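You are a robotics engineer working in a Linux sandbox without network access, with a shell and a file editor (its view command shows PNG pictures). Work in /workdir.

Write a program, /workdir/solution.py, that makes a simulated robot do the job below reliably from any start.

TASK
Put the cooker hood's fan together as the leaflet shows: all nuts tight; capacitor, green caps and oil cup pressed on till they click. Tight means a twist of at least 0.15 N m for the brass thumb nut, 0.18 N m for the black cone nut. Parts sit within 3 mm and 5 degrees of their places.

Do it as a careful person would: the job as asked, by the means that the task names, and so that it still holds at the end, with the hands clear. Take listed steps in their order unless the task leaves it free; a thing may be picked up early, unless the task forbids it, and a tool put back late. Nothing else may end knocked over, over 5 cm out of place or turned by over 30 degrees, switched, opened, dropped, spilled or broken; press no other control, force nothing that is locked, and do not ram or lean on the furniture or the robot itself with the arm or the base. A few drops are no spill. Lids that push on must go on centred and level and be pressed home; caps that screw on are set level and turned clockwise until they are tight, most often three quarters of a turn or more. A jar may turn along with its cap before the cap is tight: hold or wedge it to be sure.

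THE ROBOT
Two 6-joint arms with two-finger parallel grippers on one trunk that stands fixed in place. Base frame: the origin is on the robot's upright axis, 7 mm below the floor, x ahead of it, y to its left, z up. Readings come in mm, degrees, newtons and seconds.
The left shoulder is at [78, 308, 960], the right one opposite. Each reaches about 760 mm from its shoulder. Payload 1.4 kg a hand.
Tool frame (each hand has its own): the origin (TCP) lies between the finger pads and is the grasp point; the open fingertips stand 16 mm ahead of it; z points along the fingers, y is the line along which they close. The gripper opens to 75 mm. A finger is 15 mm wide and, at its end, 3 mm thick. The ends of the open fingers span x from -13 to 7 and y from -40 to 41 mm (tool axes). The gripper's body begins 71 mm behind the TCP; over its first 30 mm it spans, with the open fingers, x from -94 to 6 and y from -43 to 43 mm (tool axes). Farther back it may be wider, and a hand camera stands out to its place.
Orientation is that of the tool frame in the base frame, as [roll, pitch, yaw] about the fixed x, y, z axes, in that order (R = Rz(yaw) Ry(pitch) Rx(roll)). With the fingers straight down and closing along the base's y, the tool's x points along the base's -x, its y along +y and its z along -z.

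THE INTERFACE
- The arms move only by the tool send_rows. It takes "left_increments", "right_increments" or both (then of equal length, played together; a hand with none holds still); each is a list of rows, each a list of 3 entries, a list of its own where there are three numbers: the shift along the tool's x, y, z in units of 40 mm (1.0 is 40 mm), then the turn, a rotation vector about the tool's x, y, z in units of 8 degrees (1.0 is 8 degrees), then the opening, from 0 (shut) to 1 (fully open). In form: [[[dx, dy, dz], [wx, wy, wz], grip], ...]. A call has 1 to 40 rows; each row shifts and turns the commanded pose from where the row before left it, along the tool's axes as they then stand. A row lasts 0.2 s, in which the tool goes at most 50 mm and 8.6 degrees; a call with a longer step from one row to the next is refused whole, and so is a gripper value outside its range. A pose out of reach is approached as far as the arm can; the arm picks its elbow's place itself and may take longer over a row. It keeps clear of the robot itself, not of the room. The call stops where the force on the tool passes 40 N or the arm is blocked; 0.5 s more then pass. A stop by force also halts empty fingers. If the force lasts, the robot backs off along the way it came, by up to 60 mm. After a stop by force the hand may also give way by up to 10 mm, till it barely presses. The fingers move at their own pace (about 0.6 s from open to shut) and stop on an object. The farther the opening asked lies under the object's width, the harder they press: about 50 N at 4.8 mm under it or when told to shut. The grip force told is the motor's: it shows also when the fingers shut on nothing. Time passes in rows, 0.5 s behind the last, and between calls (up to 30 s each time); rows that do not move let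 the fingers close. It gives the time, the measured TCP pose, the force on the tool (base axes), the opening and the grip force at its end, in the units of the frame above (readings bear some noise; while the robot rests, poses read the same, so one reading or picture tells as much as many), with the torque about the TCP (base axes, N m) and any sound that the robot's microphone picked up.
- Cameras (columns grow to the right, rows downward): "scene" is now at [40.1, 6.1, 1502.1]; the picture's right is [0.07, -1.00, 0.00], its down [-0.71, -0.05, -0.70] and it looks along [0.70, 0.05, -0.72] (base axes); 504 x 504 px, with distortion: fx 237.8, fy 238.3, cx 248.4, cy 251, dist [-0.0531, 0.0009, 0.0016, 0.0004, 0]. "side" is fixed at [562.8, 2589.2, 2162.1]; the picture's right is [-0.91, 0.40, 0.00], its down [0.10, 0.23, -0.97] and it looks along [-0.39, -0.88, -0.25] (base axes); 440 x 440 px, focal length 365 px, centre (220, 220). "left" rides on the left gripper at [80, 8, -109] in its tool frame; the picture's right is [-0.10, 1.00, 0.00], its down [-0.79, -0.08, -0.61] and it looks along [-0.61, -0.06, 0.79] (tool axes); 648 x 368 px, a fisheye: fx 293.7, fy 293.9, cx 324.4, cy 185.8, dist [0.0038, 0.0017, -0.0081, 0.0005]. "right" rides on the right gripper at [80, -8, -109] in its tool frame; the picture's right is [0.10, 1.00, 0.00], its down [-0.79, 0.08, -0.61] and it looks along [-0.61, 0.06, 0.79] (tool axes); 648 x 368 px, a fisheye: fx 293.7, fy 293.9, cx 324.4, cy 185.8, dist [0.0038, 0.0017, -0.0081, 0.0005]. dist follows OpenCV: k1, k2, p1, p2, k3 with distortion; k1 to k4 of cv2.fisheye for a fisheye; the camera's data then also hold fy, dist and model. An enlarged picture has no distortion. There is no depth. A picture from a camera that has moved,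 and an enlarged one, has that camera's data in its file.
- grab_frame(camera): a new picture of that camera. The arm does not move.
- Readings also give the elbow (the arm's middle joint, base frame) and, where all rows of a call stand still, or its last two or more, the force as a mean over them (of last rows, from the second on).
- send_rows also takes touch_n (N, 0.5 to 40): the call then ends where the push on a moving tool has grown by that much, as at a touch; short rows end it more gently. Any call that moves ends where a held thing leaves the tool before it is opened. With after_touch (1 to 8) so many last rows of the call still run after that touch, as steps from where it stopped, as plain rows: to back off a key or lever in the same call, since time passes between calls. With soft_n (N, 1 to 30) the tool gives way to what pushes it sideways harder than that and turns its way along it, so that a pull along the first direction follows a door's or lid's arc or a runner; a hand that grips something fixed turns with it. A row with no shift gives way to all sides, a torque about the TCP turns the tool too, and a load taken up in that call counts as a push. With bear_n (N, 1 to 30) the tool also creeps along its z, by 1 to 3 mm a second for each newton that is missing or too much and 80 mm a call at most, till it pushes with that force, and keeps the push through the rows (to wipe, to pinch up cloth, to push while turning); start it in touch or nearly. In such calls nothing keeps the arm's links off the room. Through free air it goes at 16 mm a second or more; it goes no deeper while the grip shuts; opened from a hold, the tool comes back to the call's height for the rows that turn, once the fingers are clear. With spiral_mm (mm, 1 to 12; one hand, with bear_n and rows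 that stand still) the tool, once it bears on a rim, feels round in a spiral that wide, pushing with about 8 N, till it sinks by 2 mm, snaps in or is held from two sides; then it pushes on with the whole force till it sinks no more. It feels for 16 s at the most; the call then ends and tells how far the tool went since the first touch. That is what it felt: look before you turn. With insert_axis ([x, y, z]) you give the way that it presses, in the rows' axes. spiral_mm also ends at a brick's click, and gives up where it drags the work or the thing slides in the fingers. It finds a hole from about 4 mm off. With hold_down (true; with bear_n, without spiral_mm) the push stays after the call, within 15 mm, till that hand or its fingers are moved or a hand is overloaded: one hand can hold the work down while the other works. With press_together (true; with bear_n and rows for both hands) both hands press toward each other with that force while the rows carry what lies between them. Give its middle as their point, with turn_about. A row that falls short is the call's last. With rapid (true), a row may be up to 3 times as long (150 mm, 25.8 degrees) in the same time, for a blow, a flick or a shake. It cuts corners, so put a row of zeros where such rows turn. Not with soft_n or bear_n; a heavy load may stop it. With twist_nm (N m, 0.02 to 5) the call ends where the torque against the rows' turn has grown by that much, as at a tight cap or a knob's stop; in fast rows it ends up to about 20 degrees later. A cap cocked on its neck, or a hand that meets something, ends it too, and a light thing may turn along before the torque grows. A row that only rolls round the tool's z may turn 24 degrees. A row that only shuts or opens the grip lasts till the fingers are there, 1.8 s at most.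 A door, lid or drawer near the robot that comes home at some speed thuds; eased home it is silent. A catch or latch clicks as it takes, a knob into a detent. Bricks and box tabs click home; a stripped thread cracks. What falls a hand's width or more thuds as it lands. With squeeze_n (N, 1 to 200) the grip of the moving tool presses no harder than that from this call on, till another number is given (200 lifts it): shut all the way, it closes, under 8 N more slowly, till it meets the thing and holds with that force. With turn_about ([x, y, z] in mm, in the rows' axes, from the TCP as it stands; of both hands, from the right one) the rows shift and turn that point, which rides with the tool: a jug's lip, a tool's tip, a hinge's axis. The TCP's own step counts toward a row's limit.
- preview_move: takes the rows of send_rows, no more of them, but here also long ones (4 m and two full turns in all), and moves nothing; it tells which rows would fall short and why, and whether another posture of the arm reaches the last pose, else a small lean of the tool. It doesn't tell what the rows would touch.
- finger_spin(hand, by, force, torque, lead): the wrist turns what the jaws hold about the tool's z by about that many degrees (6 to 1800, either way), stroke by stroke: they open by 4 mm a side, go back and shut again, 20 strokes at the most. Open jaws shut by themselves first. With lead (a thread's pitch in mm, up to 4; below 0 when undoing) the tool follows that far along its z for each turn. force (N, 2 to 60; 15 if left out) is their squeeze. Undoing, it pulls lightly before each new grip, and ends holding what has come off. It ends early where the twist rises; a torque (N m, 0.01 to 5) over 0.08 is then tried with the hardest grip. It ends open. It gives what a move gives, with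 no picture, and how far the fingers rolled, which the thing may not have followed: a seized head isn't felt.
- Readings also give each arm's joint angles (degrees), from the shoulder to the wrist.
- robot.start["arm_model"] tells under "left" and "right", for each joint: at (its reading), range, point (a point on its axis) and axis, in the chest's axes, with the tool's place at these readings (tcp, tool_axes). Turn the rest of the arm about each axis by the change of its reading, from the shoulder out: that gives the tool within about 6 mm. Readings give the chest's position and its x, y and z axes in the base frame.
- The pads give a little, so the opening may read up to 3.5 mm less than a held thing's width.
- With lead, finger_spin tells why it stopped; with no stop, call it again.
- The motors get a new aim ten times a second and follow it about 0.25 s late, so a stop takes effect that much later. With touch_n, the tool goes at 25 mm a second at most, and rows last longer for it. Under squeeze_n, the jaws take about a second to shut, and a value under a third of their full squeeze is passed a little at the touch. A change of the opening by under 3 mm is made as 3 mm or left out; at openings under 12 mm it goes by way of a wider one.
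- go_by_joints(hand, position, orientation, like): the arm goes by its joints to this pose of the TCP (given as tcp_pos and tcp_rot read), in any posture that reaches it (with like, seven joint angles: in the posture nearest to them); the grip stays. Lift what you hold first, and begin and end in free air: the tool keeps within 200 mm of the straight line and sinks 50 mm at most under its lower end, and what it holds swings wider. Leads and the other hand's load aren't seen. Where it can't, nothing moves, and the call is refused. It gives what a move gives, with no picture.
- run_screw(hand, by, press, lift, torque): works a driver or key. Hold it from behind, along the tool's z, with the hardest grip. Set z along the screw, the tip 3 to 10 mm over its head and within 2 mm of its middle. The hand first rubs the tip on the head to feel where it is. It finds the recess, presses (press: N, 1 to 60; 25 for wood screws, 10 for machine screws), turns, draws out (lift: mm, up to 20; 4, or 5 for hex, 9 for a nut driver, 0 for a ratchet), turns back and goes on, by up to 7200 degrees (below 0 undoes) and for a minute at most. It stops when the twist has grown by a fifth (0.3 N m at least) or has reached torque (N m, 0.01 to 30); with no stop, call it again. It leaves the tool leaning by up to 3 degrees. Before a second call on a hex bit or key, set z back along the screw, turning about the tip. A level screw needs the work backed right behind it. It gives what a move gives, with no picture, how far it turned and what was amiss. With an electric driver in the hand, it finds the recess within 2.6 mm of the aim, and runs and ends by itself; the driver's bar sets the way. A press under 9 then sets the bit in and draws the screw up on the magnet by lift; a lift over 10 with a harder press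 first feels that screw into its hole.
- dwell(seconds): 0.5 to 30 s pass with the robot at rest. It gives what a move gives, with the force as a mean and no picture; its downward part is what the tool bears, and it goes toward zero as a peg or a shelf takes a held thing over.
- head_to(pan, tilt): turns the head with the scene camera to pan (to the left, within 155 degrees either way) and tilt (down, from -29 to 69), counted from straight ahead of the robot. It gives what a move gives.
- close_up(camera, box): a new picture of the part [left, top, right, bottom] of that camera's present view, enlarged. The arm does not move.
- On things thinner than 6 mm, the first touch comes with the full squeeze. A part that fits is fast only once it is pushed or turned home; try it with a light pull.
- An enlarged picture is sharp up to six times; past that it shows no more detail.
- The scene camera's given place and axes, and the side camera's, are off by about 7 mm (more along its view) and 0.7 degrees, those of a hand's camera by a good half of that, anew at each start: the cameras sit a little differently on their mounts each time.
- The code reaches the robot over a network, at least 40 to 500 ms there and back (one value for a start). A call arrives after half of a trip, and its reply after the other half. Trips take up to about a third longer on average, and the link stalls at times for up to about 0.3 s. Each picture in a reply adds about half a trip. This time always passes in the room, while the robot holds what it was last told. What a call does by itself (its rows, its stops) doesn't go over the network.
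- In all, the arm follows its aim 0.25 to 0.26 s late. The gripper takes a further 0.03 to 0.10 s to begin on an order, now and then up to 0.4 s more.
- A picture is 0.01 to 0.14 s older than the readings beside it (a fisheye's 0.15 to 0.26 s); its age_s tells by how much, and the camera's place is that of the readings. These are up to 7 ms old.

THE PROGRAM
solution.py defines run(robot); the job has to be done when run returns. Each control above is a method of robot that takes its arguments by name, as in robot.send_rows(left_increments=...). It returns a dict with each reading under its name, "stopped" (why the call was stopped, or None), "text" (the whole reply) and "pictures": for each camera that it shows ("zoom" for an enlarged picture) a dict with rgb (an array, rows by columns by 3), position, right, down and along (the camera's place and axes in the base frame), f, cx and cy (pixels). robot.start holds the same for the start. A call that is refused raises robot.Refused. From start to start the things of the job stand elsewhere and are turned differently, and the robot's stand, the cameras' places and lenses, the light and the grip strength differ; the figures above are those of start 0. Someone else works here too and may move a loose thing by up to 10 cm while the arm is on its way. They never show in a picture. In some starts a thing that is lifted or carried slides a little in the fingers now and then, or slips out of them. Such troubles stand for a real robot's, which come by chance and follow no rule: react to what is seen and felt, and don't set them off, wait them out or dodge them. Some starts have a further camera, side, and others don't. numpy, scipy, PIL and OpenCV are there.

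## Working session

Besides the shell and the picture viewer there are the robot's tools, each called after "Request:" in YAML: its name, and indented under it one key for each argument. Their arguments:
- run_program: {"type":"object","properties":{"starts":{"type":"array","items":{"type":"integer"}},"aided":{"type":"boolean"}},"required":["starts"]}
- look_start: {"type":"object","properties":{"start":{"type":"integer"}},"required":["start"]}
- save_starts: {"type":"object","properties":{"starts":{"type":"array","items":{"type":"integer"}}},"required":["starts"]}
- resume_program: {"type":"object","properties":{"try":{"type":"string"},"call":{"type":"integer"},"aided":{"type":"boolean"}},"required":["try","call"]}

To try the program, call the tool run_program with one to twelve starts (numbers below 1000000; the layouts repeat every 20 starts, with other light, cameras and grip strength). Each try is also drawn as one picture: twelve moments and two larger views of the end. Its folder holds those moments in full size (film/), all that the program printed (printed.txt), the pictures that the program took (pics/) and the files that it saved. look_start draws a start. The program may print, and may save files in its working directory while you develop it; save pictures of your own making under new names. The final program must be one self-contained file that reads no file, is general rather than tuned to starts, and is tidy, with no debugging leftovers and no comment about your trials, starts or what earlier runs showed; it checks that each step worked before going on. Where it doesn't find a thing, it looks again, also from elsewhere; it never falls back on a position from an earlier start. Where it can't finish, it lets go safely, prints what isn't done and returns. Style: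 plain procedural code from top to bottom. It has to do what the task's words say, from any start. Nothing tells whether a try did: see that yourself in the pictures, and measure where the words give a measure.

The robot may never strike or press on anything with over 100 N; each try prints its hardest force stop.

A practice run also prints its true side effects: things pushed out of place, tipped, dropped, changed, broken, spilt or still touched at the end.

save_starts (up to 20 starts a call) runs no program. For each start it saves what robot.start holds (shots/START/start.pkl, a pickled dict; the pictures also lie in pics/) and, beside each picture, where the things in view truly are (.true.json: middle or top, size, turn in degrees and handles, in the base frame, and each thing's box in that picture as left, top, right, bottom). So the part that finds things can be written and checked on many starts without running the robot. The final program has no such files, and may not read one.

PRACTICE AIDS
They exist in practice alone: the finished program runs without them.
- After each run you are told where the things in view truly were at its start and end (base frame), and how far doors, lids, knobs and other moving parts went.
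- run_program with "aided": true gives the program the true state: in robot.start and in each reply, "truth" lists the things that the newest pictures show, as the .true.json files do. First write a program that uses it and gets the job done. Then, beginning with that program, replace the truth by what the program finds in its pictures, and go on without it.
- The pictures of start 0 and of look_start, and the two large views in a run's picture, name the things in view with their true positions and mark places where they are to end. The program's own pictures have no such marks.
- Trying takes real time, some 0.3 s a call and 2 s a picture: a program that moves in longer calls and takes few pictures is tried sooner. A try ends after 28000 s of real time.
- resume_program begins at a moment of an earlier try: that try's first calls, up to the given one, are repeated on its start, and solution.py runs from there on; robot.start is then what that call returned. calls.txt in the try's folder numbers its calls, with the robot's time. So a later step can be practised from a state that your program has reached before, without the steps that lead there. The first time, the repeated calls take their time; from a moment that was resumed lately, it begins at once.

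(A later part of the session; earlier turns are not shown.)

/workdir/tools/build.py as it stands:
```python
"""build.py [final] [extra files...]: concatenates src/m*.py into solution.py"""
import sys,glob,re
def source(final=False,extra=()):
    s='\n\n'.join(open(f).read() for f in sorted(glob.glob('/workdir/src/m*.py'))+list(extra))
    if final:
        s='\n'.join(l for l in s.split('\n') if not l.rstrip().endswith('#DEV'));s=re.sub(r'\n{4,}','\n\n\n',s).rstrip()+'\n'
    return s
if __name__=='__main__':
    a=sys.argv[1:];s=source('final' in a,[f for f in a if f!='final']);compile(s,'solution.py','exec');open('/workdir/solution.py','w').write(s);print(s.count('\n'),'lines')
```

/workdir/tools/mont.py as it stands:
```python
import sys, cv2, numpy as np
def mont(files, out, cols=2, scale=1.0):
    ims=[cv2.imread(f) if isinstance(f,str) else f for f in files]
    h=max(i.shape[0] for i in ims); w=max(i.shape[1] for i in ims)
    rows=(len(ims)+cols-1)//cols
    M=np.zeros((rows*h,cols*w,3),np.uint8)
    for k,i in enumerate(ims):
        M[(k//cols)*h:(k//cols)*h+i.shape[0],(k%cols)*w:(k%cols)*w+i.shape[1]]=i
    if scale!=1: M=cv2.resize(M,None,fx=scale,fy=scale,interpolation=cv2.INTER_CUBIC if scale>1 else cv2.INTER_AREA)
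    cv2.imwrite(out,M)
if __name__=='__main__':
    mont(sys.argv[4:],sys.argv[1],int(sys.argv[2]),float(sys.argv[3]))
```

```bash
cd /workdir; cat src/m8b_seat.py src/m9_run.py
```

```text
# ------------------------------------------------------------- seating a part

# The leaflet's steps: the kind, its places on the plate, its height over the table
# when it is home, and its height when it first meets what it goes on.
STEPS = {'capacitor': ([(89.7, -85)], 12, 22.5), 'rubber mount': (STUDS, 12, 37.6), 'motor': ([AXIS], 24, 37.6),
         'thumb nut': (STUDS, 28, 37.6), 'spacer': ([AXIS], 58, 97), 'impeller': ([AXIS], 70, 97),
         'cone nut': ([AXIS], 88, 97), 'housing': ([AXIS], 12, 26.6), 'green cap': (POSTS, 120.7, 131.6),
         'grease guard': ([AXIS], 125.7, 134), 'oil cup': ([AXIS], 153.3, 167.7)}
CLICKING = ('capacitor', 'green cap', 'oil cup')
SCREWED = {'thumb nut': 0.15, 'cone nut': 0.18}      # the twist, in N m, that counts as tight
FIRST_TWIST = rot_z(-15)
CENTRED_ON = {'spacer': 'motor', 'impeller': 'motor', 'cone nut': 'motor', 'grease guard': 'housing',
              'oil cup': 'grease guard'}
MATING_RING = {'motor': (62, 0), 'housing': (100, 105), 'grease guard': (49, 0)}    # radius and height


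def fitted(kind=None):
    return [part for part in things() if 'seat' in part and kind in (None, part['kind'])]


def loose(kind=None):
    return [part for part in things(WORLD['plate']) if 'seat' not in part and kind in (None, part['kind'])]


def home_of(kind, place):
    """A part's place in the plate's frame."""
    if kind in CENTRED_ON:
        place = fitted(CENTRED_ON[kind])[0]['seat'][:2, 3]
    return pose(np.eye(3), (*place, STEPS[kind][1]))


def over(seat, height):
    """The pose above a seat at this height over the table."""
    return WORLD['plate']['pose'] @ pose(seat[:3, :3], (*seat[:2, 3], height))


def approach_height(kind, seat):
    """The height at which a part clears all that stands round its place."""
    standing = np.vstack([apply(part.get('seat', np.eye(4)), SHAPES[part['kind']]['skin'])
                          for part in [WORLD['plate']] + fitted()])
    near = np.hypot(*(standing - seat[:3, 3]).T[:2]) < SHAPES[kind]['girth'] + 8
    return standing[near, 2].max() + 16


def placings(hand, kind, home):
    """The cost and the azimuth on the plate of the best way to seat a part in each class of grasp."""
    top = approach_height(kind, home)
    frames = [over(home, height) for height in np.linspace(home[2, 3], top, 3 + int((top - home[2, 3]) / 45))]
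    if kind in SCREWED:
        frames.append(over(home @ pose(FIRST_TWIST), home[2, 3] + 6))
    points = obstacles(near=frames[1][:3, 3] + 60 * UP)
    best = {}
    for grasp in grasps_of(kind, UPRIGHT_TILTS):
        azimuth, tilt, side = grasp
        grip = grasp_pose(kind, grasp)
        cost = posture_cost(hand, [frame @ grip for frame in frames], open_width(kind, grasp) - 3, points, 1.5)
        if cost is not None:
            cost += abs(tilt - 12) * (1 if kind in CLICKING else 0.5)
            key = azimuth % YAW_PERIOD.get(kind, 15), tilt, side
            best[key] = min(best.get(key, (math.inf,)), (cost, azimuth))
    return best


def best_transfer(part, frame, ways):
    """The best hand and grasp with which a part goes from frame straight to its seat, or None."""
    options = []
    for hand in SIDE:
        for cost, grasp in picks(hand, part, frame, {key[1] for key in ways[hand]}):
            key = grasp[0] % YAW_PERIOD.get(part['kind'], 15), *grasp[1:]
            if key in ways[hand]:
                options.append((cost + ways[hand][key][0], hand, grasp, ways[hand][key][1] - grasp[0]))
    return min(options, default=None)


def sight_assembly(hand, view, doubt, *but):
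    """Measures where the plate, with all that is on it, lies as this hand sees it."""
    plate = WORLD['plate']
    parts = [part for part in fitted() if part['home'] and all(part is not other for other in but)]
    model = model_of('plate') + [(SHAPES[part['kind']], part['seat']) for part in parts]
    blockers = blockers_for(hand, plate, *parts)
    found = fit(view, model, plate['pose'], doubt, blockers, widths=(5, 3, 2, 1.3, 1))
    note('assembly', view['n'], found['score'], difference(found['pose'], plate['pose']))  #DEV
    DEV['assembly'] = (model, found['pose'], blockers)  #DEV
    if found['score'] > 0.35:
        plate['pose'], plate['doubt'] = found['pose'], found['doubt']
    return found['score'] > 0.35


def level_plate():
    frame = WORLD['plate']['pose']
    WORLD['plate']['pose'] = pose(rot_z(heading(frame[:3, 0])), (*frame[:2, 3], WORLD['table']))


def sight_widely(hand, *but):
    """A first, wide look at the assembly from a new posture."""
    level_plate()
    top = max([part['seat'][2, 3] for part in fitted()], default=0)
    behind_housing = (ARM[hand]['part'] or {}).get('kind') == 'housing'
    view = photograph(hand, apply(WORLD['plate']['pose'], (10 + 0.6 * top) * UP), 400 if behind_housing else 200)
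    seen = sight_assembly(hand, view, spread(2, 2, 1, 0.3, 0.3, 0.5), *but)
    show(view, 'wide', DEV['assembly'])  #DEV
    return seen


def sight_joint(hand, sway=0.4):
    """Looks closely at the held part and at its place together. Such a look tells little of the distance."""
    view, depth = photograph_load(hand), np.r_[0.95 * sway * unit(sight_line(hand)), 0, 0, 0]
    sight_assembly(hand, view, WORLD['plate']['doubt'] + spread(*[sway] * 3, *[sway / 6] * 3) - np.outer(depth, depth))
    sight_load(hand, view)
    show(view, 'joint', DEV['assembly'], (model_of(ARM[hand]['part']['kind']), tool_now(hand) @ ARM[hand]['hold']))  #DEV


def misfit(hand, seat):
    """The shift that takes the held part's holes to the tips that go into them, and the turn."""
    kind = ARM[hand]['part']['kind']
    ring = pose(np.eye(3), MATING_RING.get(kind, (0, 0))[1] * UP)
    here, goal = tool_now(hand) @ ARM[hand]['hold'] @ ring, over(seat, STEPS[kind][2]) @ ring
    error = difference(goal, here)
    if kind not in YAW_PERIOD:
        error[3:] = vector_of(swing(here[:3, 2], goal[:3, 2]))
    return error


def mating_point(hand):
    """The middle of the held part's holes, in the tool's frame."""
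    return apply(ARM[hand]['hold'], MATING_RING.get(ARM[hand]['part']['kind'], (0, 0))[1] * UP)


def shift_load(hand, step, speed=6):
    tool = tool_now(hand)
    return glide(hand, shifted(turned_about(tool, apply(tool, mating_point(hand)), rotation_of(step[3:])), step[:3]), speed)


def aiming_step(hand, seat, offset):
    """By how much a turn of the shoulder joint alone would miss the place, and the joint step that mends it."""
    kind = ARM[hand]['part']['kind']
    radius = MATING_RING.get(kind, (20,))[0]
    error = misfit(hand, seat)
    gap, hover = -error[2], 2.5 + radius * math.radians(length(error[3:5]) + tilt_of(seat))
    arc = jacobian(hand, ARM[hand]['q'], mating_point(hand))[:3, 1]
    error[:3] -= arc * error[2] / arc[2] - offset
    yaw_lever = radius * (kind in YAW_PERIOD)
    step = correction(hand, error, mating_point(hand), yaw_lever)
    step[1] += (hover - gap) / arc[2]
    step[1] *= not -1.8 < step[1] * arc[2] < 1
    return math.hypot(*error[:2], yaw_lever * math.radians(error[5]), max(0, gap - hover - 2.5)), step


def line_up(hand, seat, offset):
    """Nudges the held part till it hovers in line with its place, as the camera confirms."""
    for look in range(4):
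        for _ in range(9):
            miss, step = aiming_step(hand, seat, offset)
            if miss < 0.3 + 0.1 * look:
                break
            nudge(hand, np.clip(step, -2.5, 2.5))
        if look == 0:
            sight_widely(hand)
        sight_joint(hand)
        note('lined up', look, aiming_step(hand, seat, offset)[0], misfit(hand, seat))  #DEV
        if aiming_step(hand, seat, offset)[0] < 0.45 + 0.1 * look:
            break


def land(hand, seat, depth):
    """Lowers the part with the shoulder joint alone, so that the other joints keep their aim."""
    arm = ARM[hand]
    rest, shoulder_joint = at_rest(hand, arm['q']), np.eye(6)[1]
    turn = (misfit(hand, seat)[2] - depth) / jacobian(hand, arm['q'], mating_point(hand))[2, 1] + 0.8
    send(hand, [rest + shoulder_joint * (drag(hand, arm['q'])[1] + turn * t) for t in np.linspace(0, 1, 8)])


def hover_over(hand, seat, offset):
    """Brings the held part square over its place, first sideways and then down; tells whether it got there."""
    sight_joint(hand)
    for _ in range(3):
        error = misfit(hand, seat)
        if -error[2] < 36 or length(error[:2]) < 3 and length(error[3:5]) < 2:
            break
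        shift_load(hand, error * (1, 1, 0, 1, 1, 1))
        sight_joint(hand, 0.8)
    for hover in (30, 8, 8):
        error = misfit(hand, seat)
        if -error[2] > hover + 6 or hover == 8 and (length(error[3:5]) > 1.2 or length(error[:2]) > 4):
            shift_load(hand, error + np.r_[hover * UP + offset, 0, 0, 0], 10)
            if -misfit(hand, seat)[2] > hover + 20:
                note('HELD UP', misfit(hand, seat))  #DEV
                return False
            if -error[2] > hover + 15:
                sight_widely(hand)
    sight_joint(hand, 0.8)
    if not is_holding(hand) or length(misfit(hand, seat)[3:5]) > 6:
        return False
    line_up(hand, seat, offset)
    return True


def sight_line(hand):
    """The line from the camera to the held part, along which its place is least sure, for each level mm."""
    line = apply(tool_now(hand), mating_point(hand)) - camera_now(hand)[:3, 3]
    return line / length(line[:2])


def slip_on(hand, seat, offset):
    """Lands the held part on its stud, shaft or rim, and tells whether it went on. Rubber needs a wiggle."""
    if not hover_over(hand, seat, offset):
        return False
    land(hand, seat, 5)
    sight_joint(hand, 1.2)
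    rubber = ARM[hand]['part']['kind'] == 'rubber mount'
    if rubber and misfit(hand, seat)[2] < 6.5:
        note('WIGGLE', misfit(hand, seat))  #DEV
        push(hand, *[rot_z(angle) @ (2.5, 0, -3.5) for angle in (0, 90, 180, 270)], -4 * UP)
        sight_joint(hand, 1.2)
    error = misfit(hand, seat)
    note('LANDED', ARM[hand]['part']['kind'], DEV['n'], error, ARM[hand]['force'])  #DEV
    return error[2] > (5.8 if rubber else 2.5) and length(error[:2]) < (4 if rubber else 2.8) and length(error[3:5]) < 10


def start_nut(hand, seat, offset):
    """Lands a nut a little short of its thread and slides it on, so that it drops; tells whether it landed."""
    away = sight_line(hand) * (1, 1, 0)
    if not hover_over(hand, seat, offset - 0.5 * away):
        return False
    land(hand, seat, 2)
    push(hand, 2.2 * away - 2 * UP, -2 * UP)
    sight_joint(hand, 1.2)
    note('LANDED', ARM[hand]['part']['kind'], DEV['n'], misfit(hand, seat), ARM[hand]['force'])  #DEV
    return True


def has_caught(hand, seat):
    """Gives a landed nut a first twist, and tells whether it then resists a light pull."""
    tool, centred = tool_now(hand), length(misfit(hand, seat)[:2]) < 5
    bear_along(hand, turned_about(tool, apply(tool, mating_point(hand)), FIRST_TWIST), -2 * UP, 6)
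    push(hand, 3 * UP)
    note('PULLED', (tool_now(hand) - tool)[:3, 3], ARM[hand]['force'])  #DEV
    if centred and (tool_now(hand) - tool)[2, 3] < 6:
        return True
    glide(hand, shifted(tool, 8 * UP), 6)
    return False


def wedge_in(hand, seat, offset):
    """Dips a corner of the capacitor into its socket, slides it into the socket's corner and rights it there."""
    axes = over(seat, 0)[:3, :2]
    signs = np.where((shoulder(hand) - over(seat, 0)[:3, 3]) @ axes > 0, 1, -1)
    along, across = (axes * signs).T
    leaning = seat @ pose(rotation_of((-8 * signs[1], 5 * signs[0], 0)))
    if not hover_over(hand, leaning, offset - 5 * (along + across)):
        return False
    land(hand, leaning, 1)
    push(hand, *[a * along + b * across for a, b in ((2, 2), (3.5, 3.5), (5, 1), (1, 5), (2, 2))])
    sight_joint(hand, 1.2)
    tool, before = tool_now(hand), misfit(hand, seat)
    corner = min(apply(tool @ ARM[hand]['hold'], SHAPES['capacitor']['skin']), key=lambda point: point[2])
    if length(before[:2]) < 4:
        bear_along(hand, turned_about(tool, corner, rotation_of(before[3:])), 1.8 * (along + across) - 2 * UP, 1)
        push(hand, -5 * UP)
        sight_joint(hand, 1.5)
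    error = misfit(hand, seat)
    note('LANDED capacitor', DEV['n'], before, error, ARM[hand]['force'])  #DEV
    return error[2] - before[2] > 2.2 and length((error - before)[:2]) < 2


def engage(hand, seat):
    """Gets the held part started on its place. A miss leaves it at a known height, which tells how far off it was."""
    kind, offset = ARM[hand]['part']['kind'], np.zeros(3)
    start = wedge_in if kind == 'capacitor' else start_nut if kind in SCREWED else slip_on
    for attempt in range(6):
        landed = start(hand, seat, offset)
        if not is_holding(hand):
            break
        sunk, line = misfit(hand, seat)[2], sight_line(hand)
        if (landed and has_caught(hand, seat)) if kind in SCREWED else (landed or WORLD['clicked']):
            return True
        if attempt % 2 or kind == 'capacitor' or sunk > 6:
            offset = 0.3 * attempt * rot_z(137 * attempt)[:, 0]
        else:
            offset = np.clip((0.7 * (kind not in SCREWED) - sunk) / line[2], -1.8, 1.8) * line * (1, 1, 0)
        rise(hand, max(misfit(hand, seat)[2] + 6, 1), 6)
    return False


def push_home(hand, seat):
    """Lowers the held part to its seat and presses it down, till it clicks if it is to click."""
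    kind = ARM[hand]['part']['kind']
    _, home, entry = STEPS[kind]
    shift_load(hand, misfit(hand, seat) * (0, 0, 1, 1, 1, 0) + np.r_[(home - entry) * UP, 0, 0, 0], 5)
    for force in (8, 14, 20, 26, 31) if kind in CLICKING else (5,):
        push(hand, -force * UP)
        note('bear', force, ARM[hand]['force'], misfit(hand, seat), ARM[hand]['width'])  #DEV
        if WORLD['clicked']:
            break
    relax(hand)


def centre_guard(hand):
    """Lifts the guard by the cup that has clicked onto it and sets it on the plate's axis; returns the cup's seat."""
    guard = fitted('grease guard')[0]
    guard.update(seat=pose(np.eye(3), STEPS['grease guard'][1] * UP), home=False)
    _, home, entry = STEPS['oil cup']
    seat = pose(np.eye(3), home * UP)
    sight_widely(hand)
    note('CENTRE?', misfit(hand, seat))  #DEV
    if length(misfit(hand, seat)[:2]) > 1.2:
        ARM[hand]['part']['weight'] = guard.get('weight', 1)
        for attempt in range(6):
            error = misfit(hand, seat) * (1, 1, 1, 0, 0, 0) + (0, 0, home + 3 - entry, 0, 0, 0)
            note('CENTRE', error)  #DEV
            if length(error[:2]) < 0.7 + 0.1 * attempt:
                break
            nudge(hand, correction(hand, np.clip(error, -3, 3), mating_point(hand)))
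            sight_widely(hand)
        land(hand, seat, entry - home - 2)
        relax(hand)
        sight_widely(hand); note('CENTRED', misfit(hand, seat))  #DEV
    return seat


def sight_seat(hand, part, sway):
    """Measures how a part sits on the assembly, and tells whether it is there at all."""
    kind = part['kind']
    view, blockers = photograph(hand, middle_of(part), 1.1 * SHAPES[kind]['size'] + 20), blockers_for(hand, part)
    sight_assembly(hand, view, WORLD['plate']['doubt'] + spread(*[sway] * 3, *[sway / 5] * 3), part)
    expected = over(part['goal'], part['seat'][2, 3])
    play, tilt = 0.03 * min(SHAPES[kind]['girth'], 30), 0.7 if kind in SCREWED else 2
    doubt = spread(play, play, 3, tilt, tilt, 1)
    found = fit(view, model_of(kind), expected, doubt, blockers, widths=(7, 4, 2.5, 1.5, 1))
    show(view, 'seat %.2f' % found['score'], DEV['assembly'], (model_of(kind), found['pose'], blockers))  #DEV
    note('SEAT', kind, view['n'], found['score'], (invert(WORLD['plate']['pose']) @ found['pose'])[:3, 3], tilt_of(found['pose']))  #DEV
    if found['score'] > 0.4:
        part['seat'] = invert(WORLD['plate']['pose']) @ found['pose']
    return found['score'] > 0.4


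def measure_seat(hand, part):
    return sight_widely(hand, part) and sight_seat(hand, part, 0.1)


def is_centred(part):
    """Whether a part sits straight on its place. The bounds widen to those of the task with each refit."""
    error, leeway = difference(part['seat'], part['goal']), min(part.get('refits', 0), 2)
    return length(error[:2]) < 2.4 + 0.3 * leeway and length(error[3:]) < 4 + 0.5 * leeway


def is_down(part):
    return part['seat'][2, 3] - part['goal'][2, 3] < 1.6 + 0.5 * min(part.get('refits', 0), 2)


def leave_on(hand, seat):
    """Presses the held part home, unless it is to be screwed, and lets go if it stayed on; tells whether it did."""
    part = ARM[hand]['part']
    if part['kind'] in SCREWED:
        relax(hand)
    else:
        push_home(hand, seat)
        sight_joint(hand, 1.5)
        error = misfit(hand, seat)
        note('PUSHED', error)  #DEV
        on_tip = part['kind'] == 'rubber mount' and error[2] < 9
        if not WORLD['clicked'] and (on_tip or length(error[:2]) > 5 or length(error[3:5]) > 14):
            rise(hand, max(error[2], 0) + 15)
            return False
    if part['kind'] == 'oil cup' and WORLD['clicked']:
        seat = centre_guard(hand)
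    let_go(hand, 18 if part['kind'] == 'housing' else 9)
    proud = max((part['pose'] - WORLD['plate']['pose'] @ seat)[2, 3], 0)
    part.update(goal=seat, seat=shifted(seat, proud * UP), home=False)
    rise(hand, 25)
    return True


def put_on(hand, seat):
    """Carries the held part to its seat, puts it on and lets go; tells whether it went on."""
    height = approach_height(ARM[hand]['part']['kind'], seat)
    WORLD['clicked'] = False
    save_state('held%d' % DEV['calls'])  #DEV
    above = joints_for(hand, over(seat, height) @ invert(ARM[hand]['hold']), -3)
    return (travel(hand, above) and is_holding(hand) and sight_widely(hand)
            and engage(hand, seat) and leave_on(hand, seat))
# ---------------------------------------------------------------------- run

def wake(robot):
    """Sets up the records and takes both arms to their resting place."""
    WORLD.clear()
    WORLD.update(robot=robot, plate={'kind': 'plate'}, parts=[], mats=[], walls=np.zeros((0, 3)),
                 clicked=False, surprise=None, slack=0, random=np.random.default_rng(1))
    for hand in SIDE:
        ARM[hand] = {'calibration': CALIBRATION_GUESS, 'stiction': np.full((2, 6), 0.5), 'opening': 75,
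                     'part': None, 'failed grasps': []}
    take_readings(robot.start)
    for hand in SIDE:
        reset_command(hand)
        if DEV.get('resume'): continue  #DEV
        swing_to(hand, np.r_[ARM[hand]['q'][0], HOME[1:]])
        swing_to(hand, HOME)


def next_loose(kind):
    """A loose part of this kind. If none is known, or if a big part has gone, it is looked for from other sides."""
    for roll in (15, -15, 0, None):
        lacking = [big for big in BIG_KINDS if not loose(big) + fitted(big)] + [kind] * (not loose(kind))
        if not lacking:
            break
        if roll is None:
            raise RuntimeError('the %s was not found' % lacking[0])
        take_stock(survey(roll))
    return min(loose(kind), key=lambda part: (part.get('tries', 0) // 4, middle_of(part)[0]))


def fetch_and_put_on(kind, place):
    """Gets a part of this kind onto its place, standing it upright first if need be."""
    home = home_of(kind, place)
    for attempt in range(12):
        review()
        part = next_loose(kind)
        part['tries'] = part.get('tries', 0) + 1
        WORLD['slack'] = 0.4 * max(0, attempt - 4)
        if not inspect(part):
            continue
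        level_plate()
        ways = {hand: placings(hand, kind, home) for hand in SIDE}
        ease = {hand: min(ways[hand].values(), default=(999,))[0] for hand in SIDE}
        part['pose'] = levelled(part)
        plan = best_transfer(part, part['pose'], ways)
        note('PLAN', kind, plan, ease, time.process_time())  #DEV
        limit = min(ease.values()) + 45 + 12 * attempt
        if plan is None or plan[0] > limit:
            placers = sorted(SIDE, key=ease.get)
            if regrasp(part, placers, lambda at: (best_transfer(part, at, ways) or (999,))[0] < limit, plan is None):
                continue
        if plan is None:
            make_room_for(part)
            continue
        _, hand, grasp, yaw = plan
        if pick(hand, part, grasp):
            if put_on(hand, home @ pose(rot_z(yaw))):
                return hand, part, grasp
            put_aside(hand, grasp)
            if search_for_plate(hand):
                bring_plate()
    raise RuntimeError('the %s could not be put on' % kind)


def refit(hand, part, grasp):
    """Takes hold of a part that does not sit right, to press it again or to put it on anew."""
    only_press = part['kind'] in CLICKING and (WORLD['clicked'] or is_centred(part))
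    seat = part.pop('seat')
    part.update(pose=WORLD['plate']['pose'] @ seat, refits=part.get('refits', 0) + 1)
    if not take_hold(hand, part, grasp):
        part['seat'] = seat
    elif only_press:
        leave_on(hand, part['goal'])
    elif lift(hand, 28):
        put_on(hand, part['goal'])
    put_aside(hand, grasp)


def is_on(hand, part):
    """Measures how a part sits. If it does not show, looks for the plate and then for the part from elsewhere."""
    if measure_seat(hand, part):
        return True
    if search_for_plate(hand):
        bring_plate()
    return go_and_look(hand, middle_of(part), 170, part) and measure_seat(hand, part)


def secure(hand, part, grasp):
    """Checks a part that was put on, and sees to it that it is home and fast; tells whether it is."""
    kind = part['kind']
    for attempt in range(4):
        if 'seat' not in part or not is_on(hand, part):
            break
        if kind in SCREWED:
            if screw_down(part):
                return True
        elif is_centred(part) and is_down(part) and (WORLD['clicked'] or kind not in CLICKING or attempt > 1):
            return True
        elif attempt < 3:
            refit(hand, part, grasp)
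    return False


def clear_for_housing():
    """Moves away the parts that the hands could hardly get at with the housing on the plate."""
    housing = {'kind': 'housing', 'seat': home_of('housing', AXIS)}

    def is_shut_in(part):
        frame = levelled(part)
        WORLD['parts'].append(housing)
        count = sum(len(picks(hand, part, frame, tilts_near(frame), *loose('housing'))) for hand in SIDE)
        WORLD['parts'].pop()
        note('shut in?', part['kind'], count)  #DEV
        return count < 6

    for _ in range(6):
        near = [part for part in loose() if part['kind'] != 'housing'
                and length((middle_of(part) - middle_of(housing))[:2]) < 240]
        part = next(filter(is_shut_in, near), None)
        if part is None or not move_away(part):
            break


def mount(kind, place):
    """One step of the leaflet."""
    if kind == 'housing':
        clear_for_housing()
    for _ in range(4):
        hand, part, grasp = fetch_and_put_on(kind, place)
        if secure(hand, part, grasp):
            part.update(home=True, seat=shifted(part['goal'], (part['seat'] - part['goal'])[:3, 3] * (0.8, 0.8, 0)))
            return
        note('NOT SECURED', kind)  #DEV
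        search_for_plate(hand)
        if 'seat' in part:
            look_again(hand, part)
    raise RuntimeError('the %s does not sit as it should' % kind)


def get_ready():
    calibrate()
    views = survey(0)
    map_table(views)
    take_stock(views)
    for kind, (count, *_) in LOOKS.items():
        if len(loose(kind)) < count:
            take_stock(survey(15))
            break
    save_state('stock')  #DEV
    bring_plate()
    save_state('plate')  #DEV


def run(robot):
    to_do = [(kind, place) for kind, (places, _, _) in STEPS.items() for place in places]
    wake(robot)
    try:
        get_ready()
        while to_do:
            note('==== STEP', 17 - len(to_do), to_do[0][0])  #DEV
            mount(*to_do[0])
            save_state(str(17 - len(to_do)))  #DEV
            to_do.pop(0)
        print('The fan is put together.')
    except (RuntimeError, robot.Refused) as trouble:
        note(traceback.format_exc())  #DEV
        print('Stopped, as %s. Not done: %s.' % (trouble, ', '.join(kind for kind, _ in to_do)))
    for hand in SIDE:
        if ARM[hand]['part']:
            set_down(hand, ARM[hand]['part']['pose'])
    if 'table' in WORLD:
        park()
```

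```bash
cd /workdir; cat tools/u10.py | head -60; cat tools/u61.py; cat tools/dev.py
```

```text
"""dry run of the planner, no robot"""
from dev import *
import dev
def fake_pick(hand,part,grasp):
    tool=picking_pose(part['kind'],part['pose'],grasp);ARM[hand]['opening']=ARM[hand]['width']=open_width(part['kind'],grasp)
    ok=travel(hand,joints_for(hand,shifted(tool,28*UP)));ARM[hand].update(part=part,hold=invert(tool)@part['pose']);OUT.append('%s%s%s%s'%(hand[0],grasp[1],'e'*is_endwise(part['kind'],grasp),'' if ok else '!'));return True
def fake_set(hand,frame):
    ok=travel(hand,joints_for(hand,shifted(frame@invert(ARM[hand]['hold']),22*UP),-3));p=ARM[hand]['part'];ARM[hand]['part']=None
    t=round(tilt_of(frame)/90);R=(swing(frame[:3,2],UP*(1-t)) if t!=1 else swing(frame[:3,2],frame[:3,2]*(1,1,0)))@frame[:3,:3];c=SHAPES[p['kind']]['centre'];m=apply(frame,c)
    m[2]=levels_near(m,1)[0]+resting_height(p['kind'],R);p['pose']=pose(R,m-R@c);OUT.append('v%d%s'%(tilt_of(frame),'' if ok else '!'))
def fake_put(hand,seat):
    p=ARM[hand]['part'];q=joints_for(hand,over(seat,approach_height(p['kind'],seat))@invert(ARM[hand]['hold']),-3);ok=q is not None and travel(hand,q);ARM[hand]['part']=None;p['seat']=seat;p['home']=True;OUT.append(';' if ok else '!;');return True
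def fake_follow(hand,path):ARM[hand]['q']=path[-1];return True
def fake_pull(handle,shift):
    g=handle_grasp(handle,shift)
    if g is None:OUT.append('nopull');return False
    f=plate_track(handle,shift)[-1];OUT.append('PULL %s h%d t%d %s %.0f'%(g[0][0],apply(g[1],PAD)[2]-WORLD['table'],180-tilt_of(g[1]),shift[:2].round(),difference(f,WORLD['plate']['pose'])[5]));WORLD['plate']['pose']=f;return True
dev.pick=fake_pick;dev.set_down=fake_set;dev.put_on=fake_put;dev.follow=fake_follow;dev.inspect=lambda p:True;dev.pull_plate=fake_pull;dev.note=lambda *a:None
for s in map(int,sys.argv[1:]):
    load_state('023_start%d'%s,'stock');OUT=[];t=time.time()
    W=WORLD;W['table']-=1.8;W['bench']=shifted(W['bench'],-1.8*UP);W['mats']=[(shifted(f,-1.8*UP),c) for f,c in W['mats']]
    for p in [W['plate']]+W['parts']:p['pose']=shifted(p['pose'],-1.8*UP)
    try:
        bring_plate()
        for k,(places,_,_) in ({} if os.environ.get('PULL') else STEPS).items():
            OUT.append(k.split()[-1][:5].upper())
            for pl in places:
                h,p,g=fetch_and_put_on(k,pl)
                if k in SCREWED:p['goal']=p['seat'];h,t_,a=widest_stroke(p);OUT.append('S%s%d/%d'%(h[0],t_,a[0]-a[-1]))
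    except RuntimeError as e:OUT.append(str(e))
    print(s,WORLD['plate']['pose'][:2,3].round(),'%.0fs'%(time.time()-t),' '.join(OUT),flush=True)
from dev import *
def links(hand,q):
    c=ARM[hand]['calibration']; a=q+c[0]+c[1]*weight_on(q); S=shoulder_error(hand,c)@pose(rot_z(-SIDE[hand]*a[0]),shoulder(hand))
    elbow=rot_y(a[1])[:,2]*264+(20,0,0)
    j4=elbow+rot_y(a[1]+a[2]-90)@(245,0,60)
    j5=j4-rot_y(a[1]+a[2]+a[3]-180)[:,2]*74
    return S@pose(rot_y(a[1]+a[2]-90),j4), S@pose(rot_y(a[1]+a[2]+a[3]-180),j5)
for run,st,n in (('048_start173','6',230),('038_start124','stock',49),('045_start145','plate',51)):
    load_state(run,st); v=load_view(run,n); h=v['hand']; q=v['q']
    F4,F5=links(h,q); pts=obstacles()
    print(run,q,'tcp',v['tool'][:3,3],'z',v['tool'][:3,2],'j4',F4[:3,3],'j5',F5[:3,3],'table',WORLD['table'], 'edge',WORLD['edge'],apply(invert(WORLD['bench']),F4[:3,3]))
    for name,F in (('j4',F4),('j5',F5)):
        d=np.linalg.norm(pts-F[:3,3],axis=1); i=d.argmin(); print('  ',name,d[i].round(),pts[i],apply(invert(F),pts[i]))
    print('  clear',clearance(v['tool'],v['width'],pts))
"""from dev import *  -> all of the program's modules + helpers to load runs"""
import sys,os,glob,pickle,json
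sys.path.insert(0,'/workdir/tools')
from build import source
from mont import mont
open('/workdir/tmp/sol_dev.py','w').write(source())
exec(compile(source(),'/workdir/tmp/sol_dev.py','exec'),globals())
DEV['save']=False; DEV['log']=sys.stdout
def load_view(run,n):
    v=pickle.load(open('/workdir/runs/%s/view%03d.pkl'%(run,n),'rb'))
    v['rgb']=cv2.imdecode(v['rgb'],1); v['free']=free_pixels(v,v['tool'],v['width']); return v
def load_state(run,name):
    a,w,c,*_=pickle.load(open('/workdir/runs/%s/state_%s.pkl'%(run,name),'rb'))
    ARM.clear();ARM.update(a);WORLD.clear();WORLD.update(w);WORLD.setdefault('leaflet',0);[x.setdefault('failed grasps',[]) for x in ARM.values()];WORLD.setdefault('slack',0);DEV['calls']=c
def recalibrated(v):
    v['tool']=tool_at(v['hand'],v['q']);v['camera']=v['tool']@camera_mount(v['hand'],ARM[v['hand']]['calibration']);v['free']=free_pixels(v,v['tool'],v['width']);return v
NAMES={'fan back plate':'plate','fan motor':'motor','rubber mount':'rubber mount','white shaft spacer':'spacer','fan impeller':'impeller','fan housing':'housing','grease guard':'grease guard','brass thumb nut':'thumb nut','black cone nut':'cone nut','green push cap':'green cap','black capacitor':'capacitor','brown oil cup':'oil cup'}
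def truth(s):
    """true things of start s in the program's own frame: kind, centre, tilt, size"""
    L={}
    for f in glob.glob('/workdir/shots/%d/pics/*.true.json'%s):
        for t in json.load(open(f))['things']:L[t['name'],tuple(t['centre'])]=t
    p=[t for t in L.values() if t['name']=='fan back plate'][0]
    G=WORLD['plate']['pose']@invert(pose(rot_z(p['yaw']),[*p['centre'][:2],p['foot_top_z'][0]]))
    return [(NAMES.get(t['name'],t['name']),apply(G,t['centre']),t['tilt'],t['size']) for t in L.values()]
```

```bash
cd /workdir; cat src/m1_geometry.py | sed -n 90,192p; cat src/m8c_screw.py src/m8d_plate.py
```

```text
JOINT_HIGH = np.array([100.0, 110, 160, 83.5, 170, 112])
FINGERS_DOWN = np.diag([-1.0, 1.0, -1.0])
WRIST_TO_TCP = np.array([44.0, 0.0, 166.3])
CAMERA_MOUNT = {'left': pose(rot_z(95.585) @ rot_x(-37.728), [80.65, 6.7, -110.1]),
                'right': pose(rot_z(84.376) @ rot_x(-37.735), [79.27, -7.57, -110.3])}

# A calibration has four rows: the joints' zeros, their sag under the arm's weight,
# the error of the camera's mount and the error of the shoulder's place.
CALIBRATION_GUESS = np.array([[0, 0.4, 0.3, -1.4, 0, 0], [0, 0.3, 0, 0.3, -0.43, 0], [0] * 6, [0, 0, 0, 0, -1, 0]])
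CALIBRATION_SIGMA = np.array([[1.2, 1.2, 1.2, 2.5, 2.5, 2.5], [0.3] * 6,
                              [3, 3, 10, 0.3, 0.3, 0.3], [6, 6, 6, 0.8, 0.8, 0.8]])


def shoulder(hand):
    return np.array([60.0, 300.0 * SIDE[hand], 960.0])


def forward(hand, q):
    """The tool's pose as the robot reckons it from these joint angles."""
    side = SIDE[hand]
    wrist = rot_y(q[1] + q[2] + q[3] - 180)
    tool = wrist @ rot_x(side * (q[4] - 90)) @ rot_z(side * q[5]) @ FINGERS_DOWN
    place = (rot_y(q[1])[:, 2] * 264 + rot_y(q[1] + q[2] - 90) @ (245, 0, 60)
             - wrist[:, 2] * 74 + tool @ WRIST_TO_TCP + (20, 0, 0))
    slew = rot_z(-side * q[0])
    return pose(slew @ tool, slew @ place + shoulder(hand))


def inverse(hand, frame):
    """The inverse of forward, or None where the arm is too short."""
    side = SIDE[hand]
    wrist = frame[:3, 3] - frame[:3, :3] @ WRIST_TO_TCP - shoulder(hand)
    slew = heading(wrist)
    m = rot_z(-slew) @ frame[:3, :3] @ FINGERS_DOWN
    pitch = math.atan2(m[0, 2], m[2, 2])
    out = length(wrist[:2]) + 74 * math.sin(pitch) - 20
    high = wrist[2] + 74 * math.cos(pitch)
    forearm = math.hypot(245, 60)
    cosine = (out ** 2 + high ** 2 - 264 ** 2 - forearm ** 2) / (2 * 264 * forearm)
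    if abs(cosine) > 1:
        return None
    elbow = math.acos(cosine)
    upper = math.atan2(out, high) - math.atan2(forearm * math.sin(elbow), 264 + forearm * cosine)
    lower = elbow + math.atan2(60, 245)
    roll = math.atan2(-m[1, 2], math.hypot(m[1, 0], m[1, 1]))
    angles = np.degrees([0, upper, lower, pitch + math.pi - upper - lower,
                         math.pi / 2 + side * roll, side * math.atan2(m[1, 0], m[1, 1])])
    angles[0] = -side * slew
    return angles


def weight_on(q):
    """How hard the arm's own weight loads each joint, in rough units."""
    pitch, roll = math.radians(q[1] + q[2] + q[3] - 180), math.radians(q[4] - 90)
    upper, lower = math.sin(math.radians(q[1])), math.sin(math.radians(q[1] + q[2] - 13.76))
    wrist = -math.sin(pitch) * math.cos(roll)
    return np.array([0, upper + 0.6 * lower + 0.15 * wrist, lower + 0.25 * wrist, wrist,
                     math.sin(roll) * math.cos(pitch), 0])


def shoulder_error(hand, calibration):
    error = calibration[3]
    return shifted(turned_about(np.eye(4), shoulder(hand), rotation_of(error[3:])), error[:3])


def true_tool(hand, calibration, q):
    """Where the tool really is when the joints read q."""
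    angles = q + calibration[0] + calibration[1] * weight_on(q)
    return shoulder_error(hand, calibration) @ forward(hand, angles)


def camera_mount(hand, calibration):
    return CAMERA_MOUNT[hand] @ offset_pose(calibration[2])


def tool_at(hand, q):
    return true_tool(hand, ARM[hand]['calibration'], q)


def tool_now(hand):
    return tool_at(hand, ARM[hand]['q'])


def joints_for(hand, frame, room=0.0):
    """The readings at which the tool really is at frame, or None if out of reach."""
    calibration = ARM[hand]['calibration']
    q = inverse(hand, invert(shoulder_error(hand, calibration)) @ frame)
    if q is None:
        return None
    q = q - calibration[0]
    q = q - calibration[1] * weight_on(q)
    return q if room_in_joints(q) >= room else None


def room_in_joints(q):
    return min((q - JOINT_LOW).min(), (JOINT_HIGH - q).min())


def jacobian(hand, q, point):
    """Shift and turn, per degree of each joint, of a point given in the tool's frame."""
    frames = [forward(hand, q + step) @ pose(np.eye(3), point)
              for step in np.vstack([np.zeros(6), 0.05 * np.eye(6)])]
    return np.array([difference(frame, frames[0]) for frame in frames[1:]]).T / 0.05
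# ------------------------------------------------------------------ screwing

def turning_pose(part, height, azimuth, tilt):
    return over(pose(np.eye(3), part['goal'][:3, 3]), height) @ grasp_pose(part['kind'], (azimuth, tilt, 0))


def strokes_on(part, hand, tilt, points, least):
    """The runs of falling azimuths through which a hand can turn a nut at this tilt, each after its worth."""
    run, roll = [], 0
    for azimuth in range(720, 0, -8):
        tools = [turning_pose(part, STEPS[part['kind']][1] + extra, azimuth, tilt) for extra in (0, 8, 25)]
        if posture_cost(hand, tools, GRIPS[part['kind']][0] + 12, points, least) is None:
            run = []
            continue
        last, roll = roll, joints_for(hand, tools[0])[5]
        run = run * int(abs(roll - last) < 30) + [azimuth]
        if len(run) > 2:
            yield 8 * len(run) - 3 * abs(tilt - 15) * min(1, len(run) / 20), hand, tilt, run


def widest_stroke(part):
    """The hand, the tilt and the azimuths of the longest clockwise stroke on a nut, with less room if need be."""
    points, strokes = obstacles(part, near=middle_of(part) + 60 * UP), []
    points = points[points[:, 2] > WORLD['table'] + STEPS[part['kind']][1] + 2]
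    for least in (6, 4, 2.5):
        for hand, tilt in itertools.product(SIDE, range(3, 43, 3)):
            strokes += strokes_on(part, hand, tilt, points, least)
        if strokes and len(max(strokes)[3]) > 7:
            break
    if not strokes:
        raise RuntimeError('no hand can turn the %s' % part['kind'])
    return max(strokes)[1:]


def sweep(hand, tools, opening):
    """Works the jaws, then takes the tool through these poses; tells whether nothing stopped it."""
    arm = ARM[hand]
    wait, arm['opening'] = [arm['aim']] * (0 if opening == arm['opening'] else 2), opening
    corners = [q for q in (joints_for(hand, tool, -5) for tool in tools) if q is not None]
    path = paced(hand, [arm['q']] + corners, 40)
    aims = leading_aims(hand, path)
    return send(hand, wait + aims + [aims[-1], at_rest(hand, path[-1])], squeeze_n=200)


def firm_twists(kind, twists, share=1.2):
    """Which of these readings pass that of the freely running nut by this share of the twist that is asked for."""
    return np.array(twists) - min(np.median(twists), 0.1) > share * SCREWED[kind]


def turn_nut(hand, part, tools, twists, step):
    """Grips a nut and turns it through these poses, reading its twist at each step; returns how far it got."""
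    arm, kind, reached = ARM[hand], part['kind'], 0
    while reached < len(tools) - 1 and firm_twists(kind, twists).sum() < 2:
        ahead = tools[reached + 1:][:1 if firm_twists(kind, twists, 0.7)[-3:].any() else step]
        if not sweep(hand, ahead, 0) or arm['width'] < GRIPS[kind][0] - 4:
            return min(range(len(tools)), key=lambda i: abs(difference(tools[i], tool_now(hand))[5]))
        reached += len(ahead)
        twists.append(arm['torque'][2])
    return reached


def screw_down(part):
    """Turns a nut clockwise, stroke by stroke, till it is down and has twice taken more than the twist asked for."""
    kind = part['kind']
    width, home = GRIPS[kind][0], STEPS[kind][1]
    hand, tilt, azimuths = widest_stroke(part)
    note('STROKE', hand, tilt, azimuths[0], azimuths[-1])  #DEV
    ARM[hand]['opening'] = width + 12
    above = joints_for(hand, turning_pose(part, home + 25, azimuths[0], tilt), -5)
    if not (travel(hand, above) and measure_seat(hand, part)):
        return False
    height, allowance, twists, tight = part['seat'][2, 3], np.zeros(3), [0.05, 0.05], False
    glide(hand, turning_pose(part, height, azimuths[0], tilt), 8)
    turns = (azimuths[0] - azimuths[-1]) / 360
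    for stroke in range(int(13 / turns)):
        firm = firm_twists(kind, twists)
        if stroke % 3 == 0 or firm.any():
            if not sight_seat(hand, part, 1):
                break
            height = max(part['seat'][2, 3], home)
            tight = firm.sum() >= 2 and is_down(part)
            if tight:
                break
            if not (is_down(part) and firm[-4:].any()):
                twists = list(np.array(twists)[~firm])
        tools = [turning_pose(part, max(height + (azimuth - azimuths[0]) / 360, home), azimuth, tilt)
                 for azimuth in azimuths]
        trim(hand, tools[0], 1.8)
        count = len(twists)  #DEV
        reached = turn_nut(hand, part, tools, twists, 3 if height - turns < home + 1.5 else len(tools))
        note('TURN', stroke, height, ARM[hand]['width'], reached, np.array(twists[count:]), WORLD['stop'])  #DEV
        height = max(height - turns * reached / len(tools), home)
        back = [turning_pose(part, height, azimuth, tilt) for azimuth in azimuths[:max(reached, 1)][::-1]]
        sweep(hand, [shifted(tool, allowance * i / len(back)) for i, tool in enumerate(back, 1)], width + 12)
        allowance = np.clip(allowance + 0.6 * difference(back[-1], tool_now(hand))[:3], -5, 5)
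    rise(hand, 25)
    return tight
# ------------------------------------------------- pulling the plate within reach

def plate_track(handle, shift):
    """The poses through which the plate goes, turning as it trails, when this point of it is pulled."""
    frames = [WORLD['plate']['pose']]
    for _ in range(3):
        lever = frames[-1][:3, :2] @ handle
        turn = rot_z(math.degrees(np.cross(lever, shift / 3)[2] / (lever @ lever + 125 ** 2)))
        frames.append(shifted(turned_about(frames[-1], frames[-1][:3, 3] + lever, turn), shift / 3))
    return frames[1:]


def in_the_way(frames):
    """The loose parts that the plate would sweep on this track."""
    def is_swept(part, frame, margin):
        points = apply(invert(frame) @ part['pose'], SHAPES[part['kind']]['skin'])
        return (np.abs(points) < PLATE_SLAB + margin)[:, :2].all(axis=1).any()

    return [part for part in loose() if any(is_swept(part, *at) for at in zip(frames, (4, 8, 12)))]


def plate_cost(frame, margin):
    """How badly the plate lies there: too far or too near, askew, or close to a mat or the table's edge."""
    skin = SHAPES['plate']['skin']
    rim = apply(frame, skin[skin[:, 2] < 5])
    gaps = [(np.abs(apply(invert(mat), rim)) - corner)[:, :2].max(axis=1).min() for mat, corner in WORLD['mats']]
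    gaps.append(apply(invert(WORLD['bench']), rim)[:, 0].min() - WORLD['edge'] + 6)
    askew = (heading((invert(WORLD['bench']) @ frame)[:3, 0]) + 45) % 90 - 45
    strain = sum(max(0, length((frame[:3, 3] - shoulder(hand))[:2]) - 410) ** 2 for hand in SIDE) / 200
    strain += max(0, 405 - frame[0, 3]) ** 2 / 15
    return strain + sum(max(0, margin - gap) ** 2 for gap in gaps) / 2 + askew ** 2 / 10


def handle_grasp(handle, shift):
    """The best hand and pose of the tool, as low as can be, for a pull on a post or stud; or None."""
    options = []
    for height in (32, 45, 60) if handle in POSTS else (24,):
        point = apply(WORLD['plate']['pose'], (*handle, height))
        others, own = obstacles(WORLD['plate'], *fitted(), near=point), obstacles(near=point)
        for hand, azimuth, tilt in itertools.product(SIDE, AZIMUTHS, UPRIGHT_TILTS):
            axes = rot_z(azimuth) @ rot_y(-tilt) @ FINGERS_DOWN
            tools = [pose(axes, point - axes @ (PAD + back * UP)) for back in (0, 20, 40)]
            taking = posture_cost(hand, tools, 30, own, 6)
            leaving = taking and posture_cost(hand, [shifted(tool, shift) for tool in tools], 30, others, 6)
            if leaving:
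                options.append((taking + leaving + height + 0.3 * abs(tilt - 36), hand, tools[0]))
    return min(options, key=lambda option: option[0])[1:] if options else None


def pull_plate(handle, shift):
    """Slides the plate by one of its posts or studs; tells whether a hand could get at that."""
    plate, grasp = WORLD['plate'], handle_grasp(handle, shift)
    if grasp is None:
        return False
    hand, tool = grasp
    grip, backward = invert(plate['pose']) @ tool, pose(np.eye(3), -40 * UP)
    note('PULL', hand, grip[:3, 3], 180 - tilt_of(tool), shift, difference(plate_track(handle, shift)[-1], plate['pose'])); before = plate['pose']  #DEV
    ARM[hand]['opening'] = 30
    if not travel(hand, joints_for(hand, tool @ backward)):
        return False
    if not sight_widely(hand):
        return search_for_plate(hand)
    glide(hand, plate['pose'] @ grip)
    trim(hand, plate['pose'] @ grip)
    set_jaws(hand, 0)
    start = tool_now(hand)
    bear_along(hand, shifted(start, shift + 8 * unit(shift)), 5 * unit(shift), 7)
    relax(hand)
    plate['pose'] = plate_track(handle, (tool_now(hand) - start)[:3, 3] * (1, 1, 0))[-1]
    set_jaws(hand, 30)
    glide(hand, tool_now(hand) @ backward)
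    pivot = apply(plate['pose'], (*handle, 0))
    if not find_plate(hand, [turned_about(plate['pose'], pivot, rot_z(yaw)) for yaw in range(-30, 31, 2)], 6):
        search_for_plate(hand)
    note('pulled', difference(plate['pose'], before))  #DEV
    return True


def find_plate(hand, guesses, sway):
    """Looks for the plate within some sway mm of each of these poses."""
    plate = WORLD['plate']
    view = photograph(hand, middle_of(plate), 200 + 4 * sway)
    model = model_of('plate') + [(SHAPES[part['kind']], part['seat']) for part in fitted()]
    blockers, doubt = blockers_for(hand, plate, *fitted()), spread(sway, sway, 1, 0.3, 0.3, 3)
    guesses = sorted([align(view, model, guess, doubt, blockers) for guess in guesses], key=lambda guess: -guess[1])
    fits = [fit(view, model, guess, doubt, blockers, widths=(8, 5, 3.5, 2.5, 1.5, 1)) for guess, _ in guesses[:6]]
    found = max(fits, key=lambda other: other['score'])
    show(view, 'plate %.2f' % found['score'], (model, found['pose'], blockers))  #DEV
    note('find plate', view['n'], found['score'])  #DEV
    if found['score'] > 0.45:
        plate['pose'] = found['pose']
    return found['score'] > 0.45


def search_for_plate(hand):
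    """Looks at the plate from afar, and round its place if it is not there; tells whether it has been moved."""
    plate = WORLD['plate']
    for _ in range(4):
        go_and_look(hand, middle_of(plate), 330, plate, *fitted())
        if sight_widely(hand):
            return False
        frame, steps = plate['pose'], range(-100, 101, 40)
        if find_plate(hand, [frame @ pose(rot_z(yaw), (x, y, 0))
                             for x, y, yaw in itertools.product(steps, steps, range(-30, 31, 5))], 15):
            return True
    raise RuntimeError('the back plate was lost')


def bring_plate():
    """Clears the plate's way and pulls it to where the hands can work on it from above."""
    shifts = [WORLD['bench'][:3, :2] @ (-depth, across) for depth in range(0, 121, 15) for across in range(-24, 25, 8)]
    stuck, barred = [], []
    for _ in range(10):
        level_plate()
        frame = WORLD['plate']['pose']
        pulls = [(plate_cost(frame, 0) - 22, None, None, [])]
        for handle, shift in itertools.product(set(POSTS + STUDS) - set(barred), shifts):
            if length(shift) > 25 and angle_between(frame[:3, :2] @ handle, shift) < 70:
                track = plate_track(handle, shift)
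                parts = in_the_way(track)
                cost = plate_cost(track[-1], 18) + 0.05 * length(shift) + sum(25 + 999 * (id(part) in stuck) for part in parts)
                pulls.append((cost, handle, shift, parts))
        _, handle, shift, parts = min(pulls, key=lambda pull: pull[0])
        if handle is None:
            break
        if parts:
            stuck += [] if move_away(parts[0]) else [id(parts[0])]
        elif not pull_plate(handle, shift):
            barred.append(handle)
```

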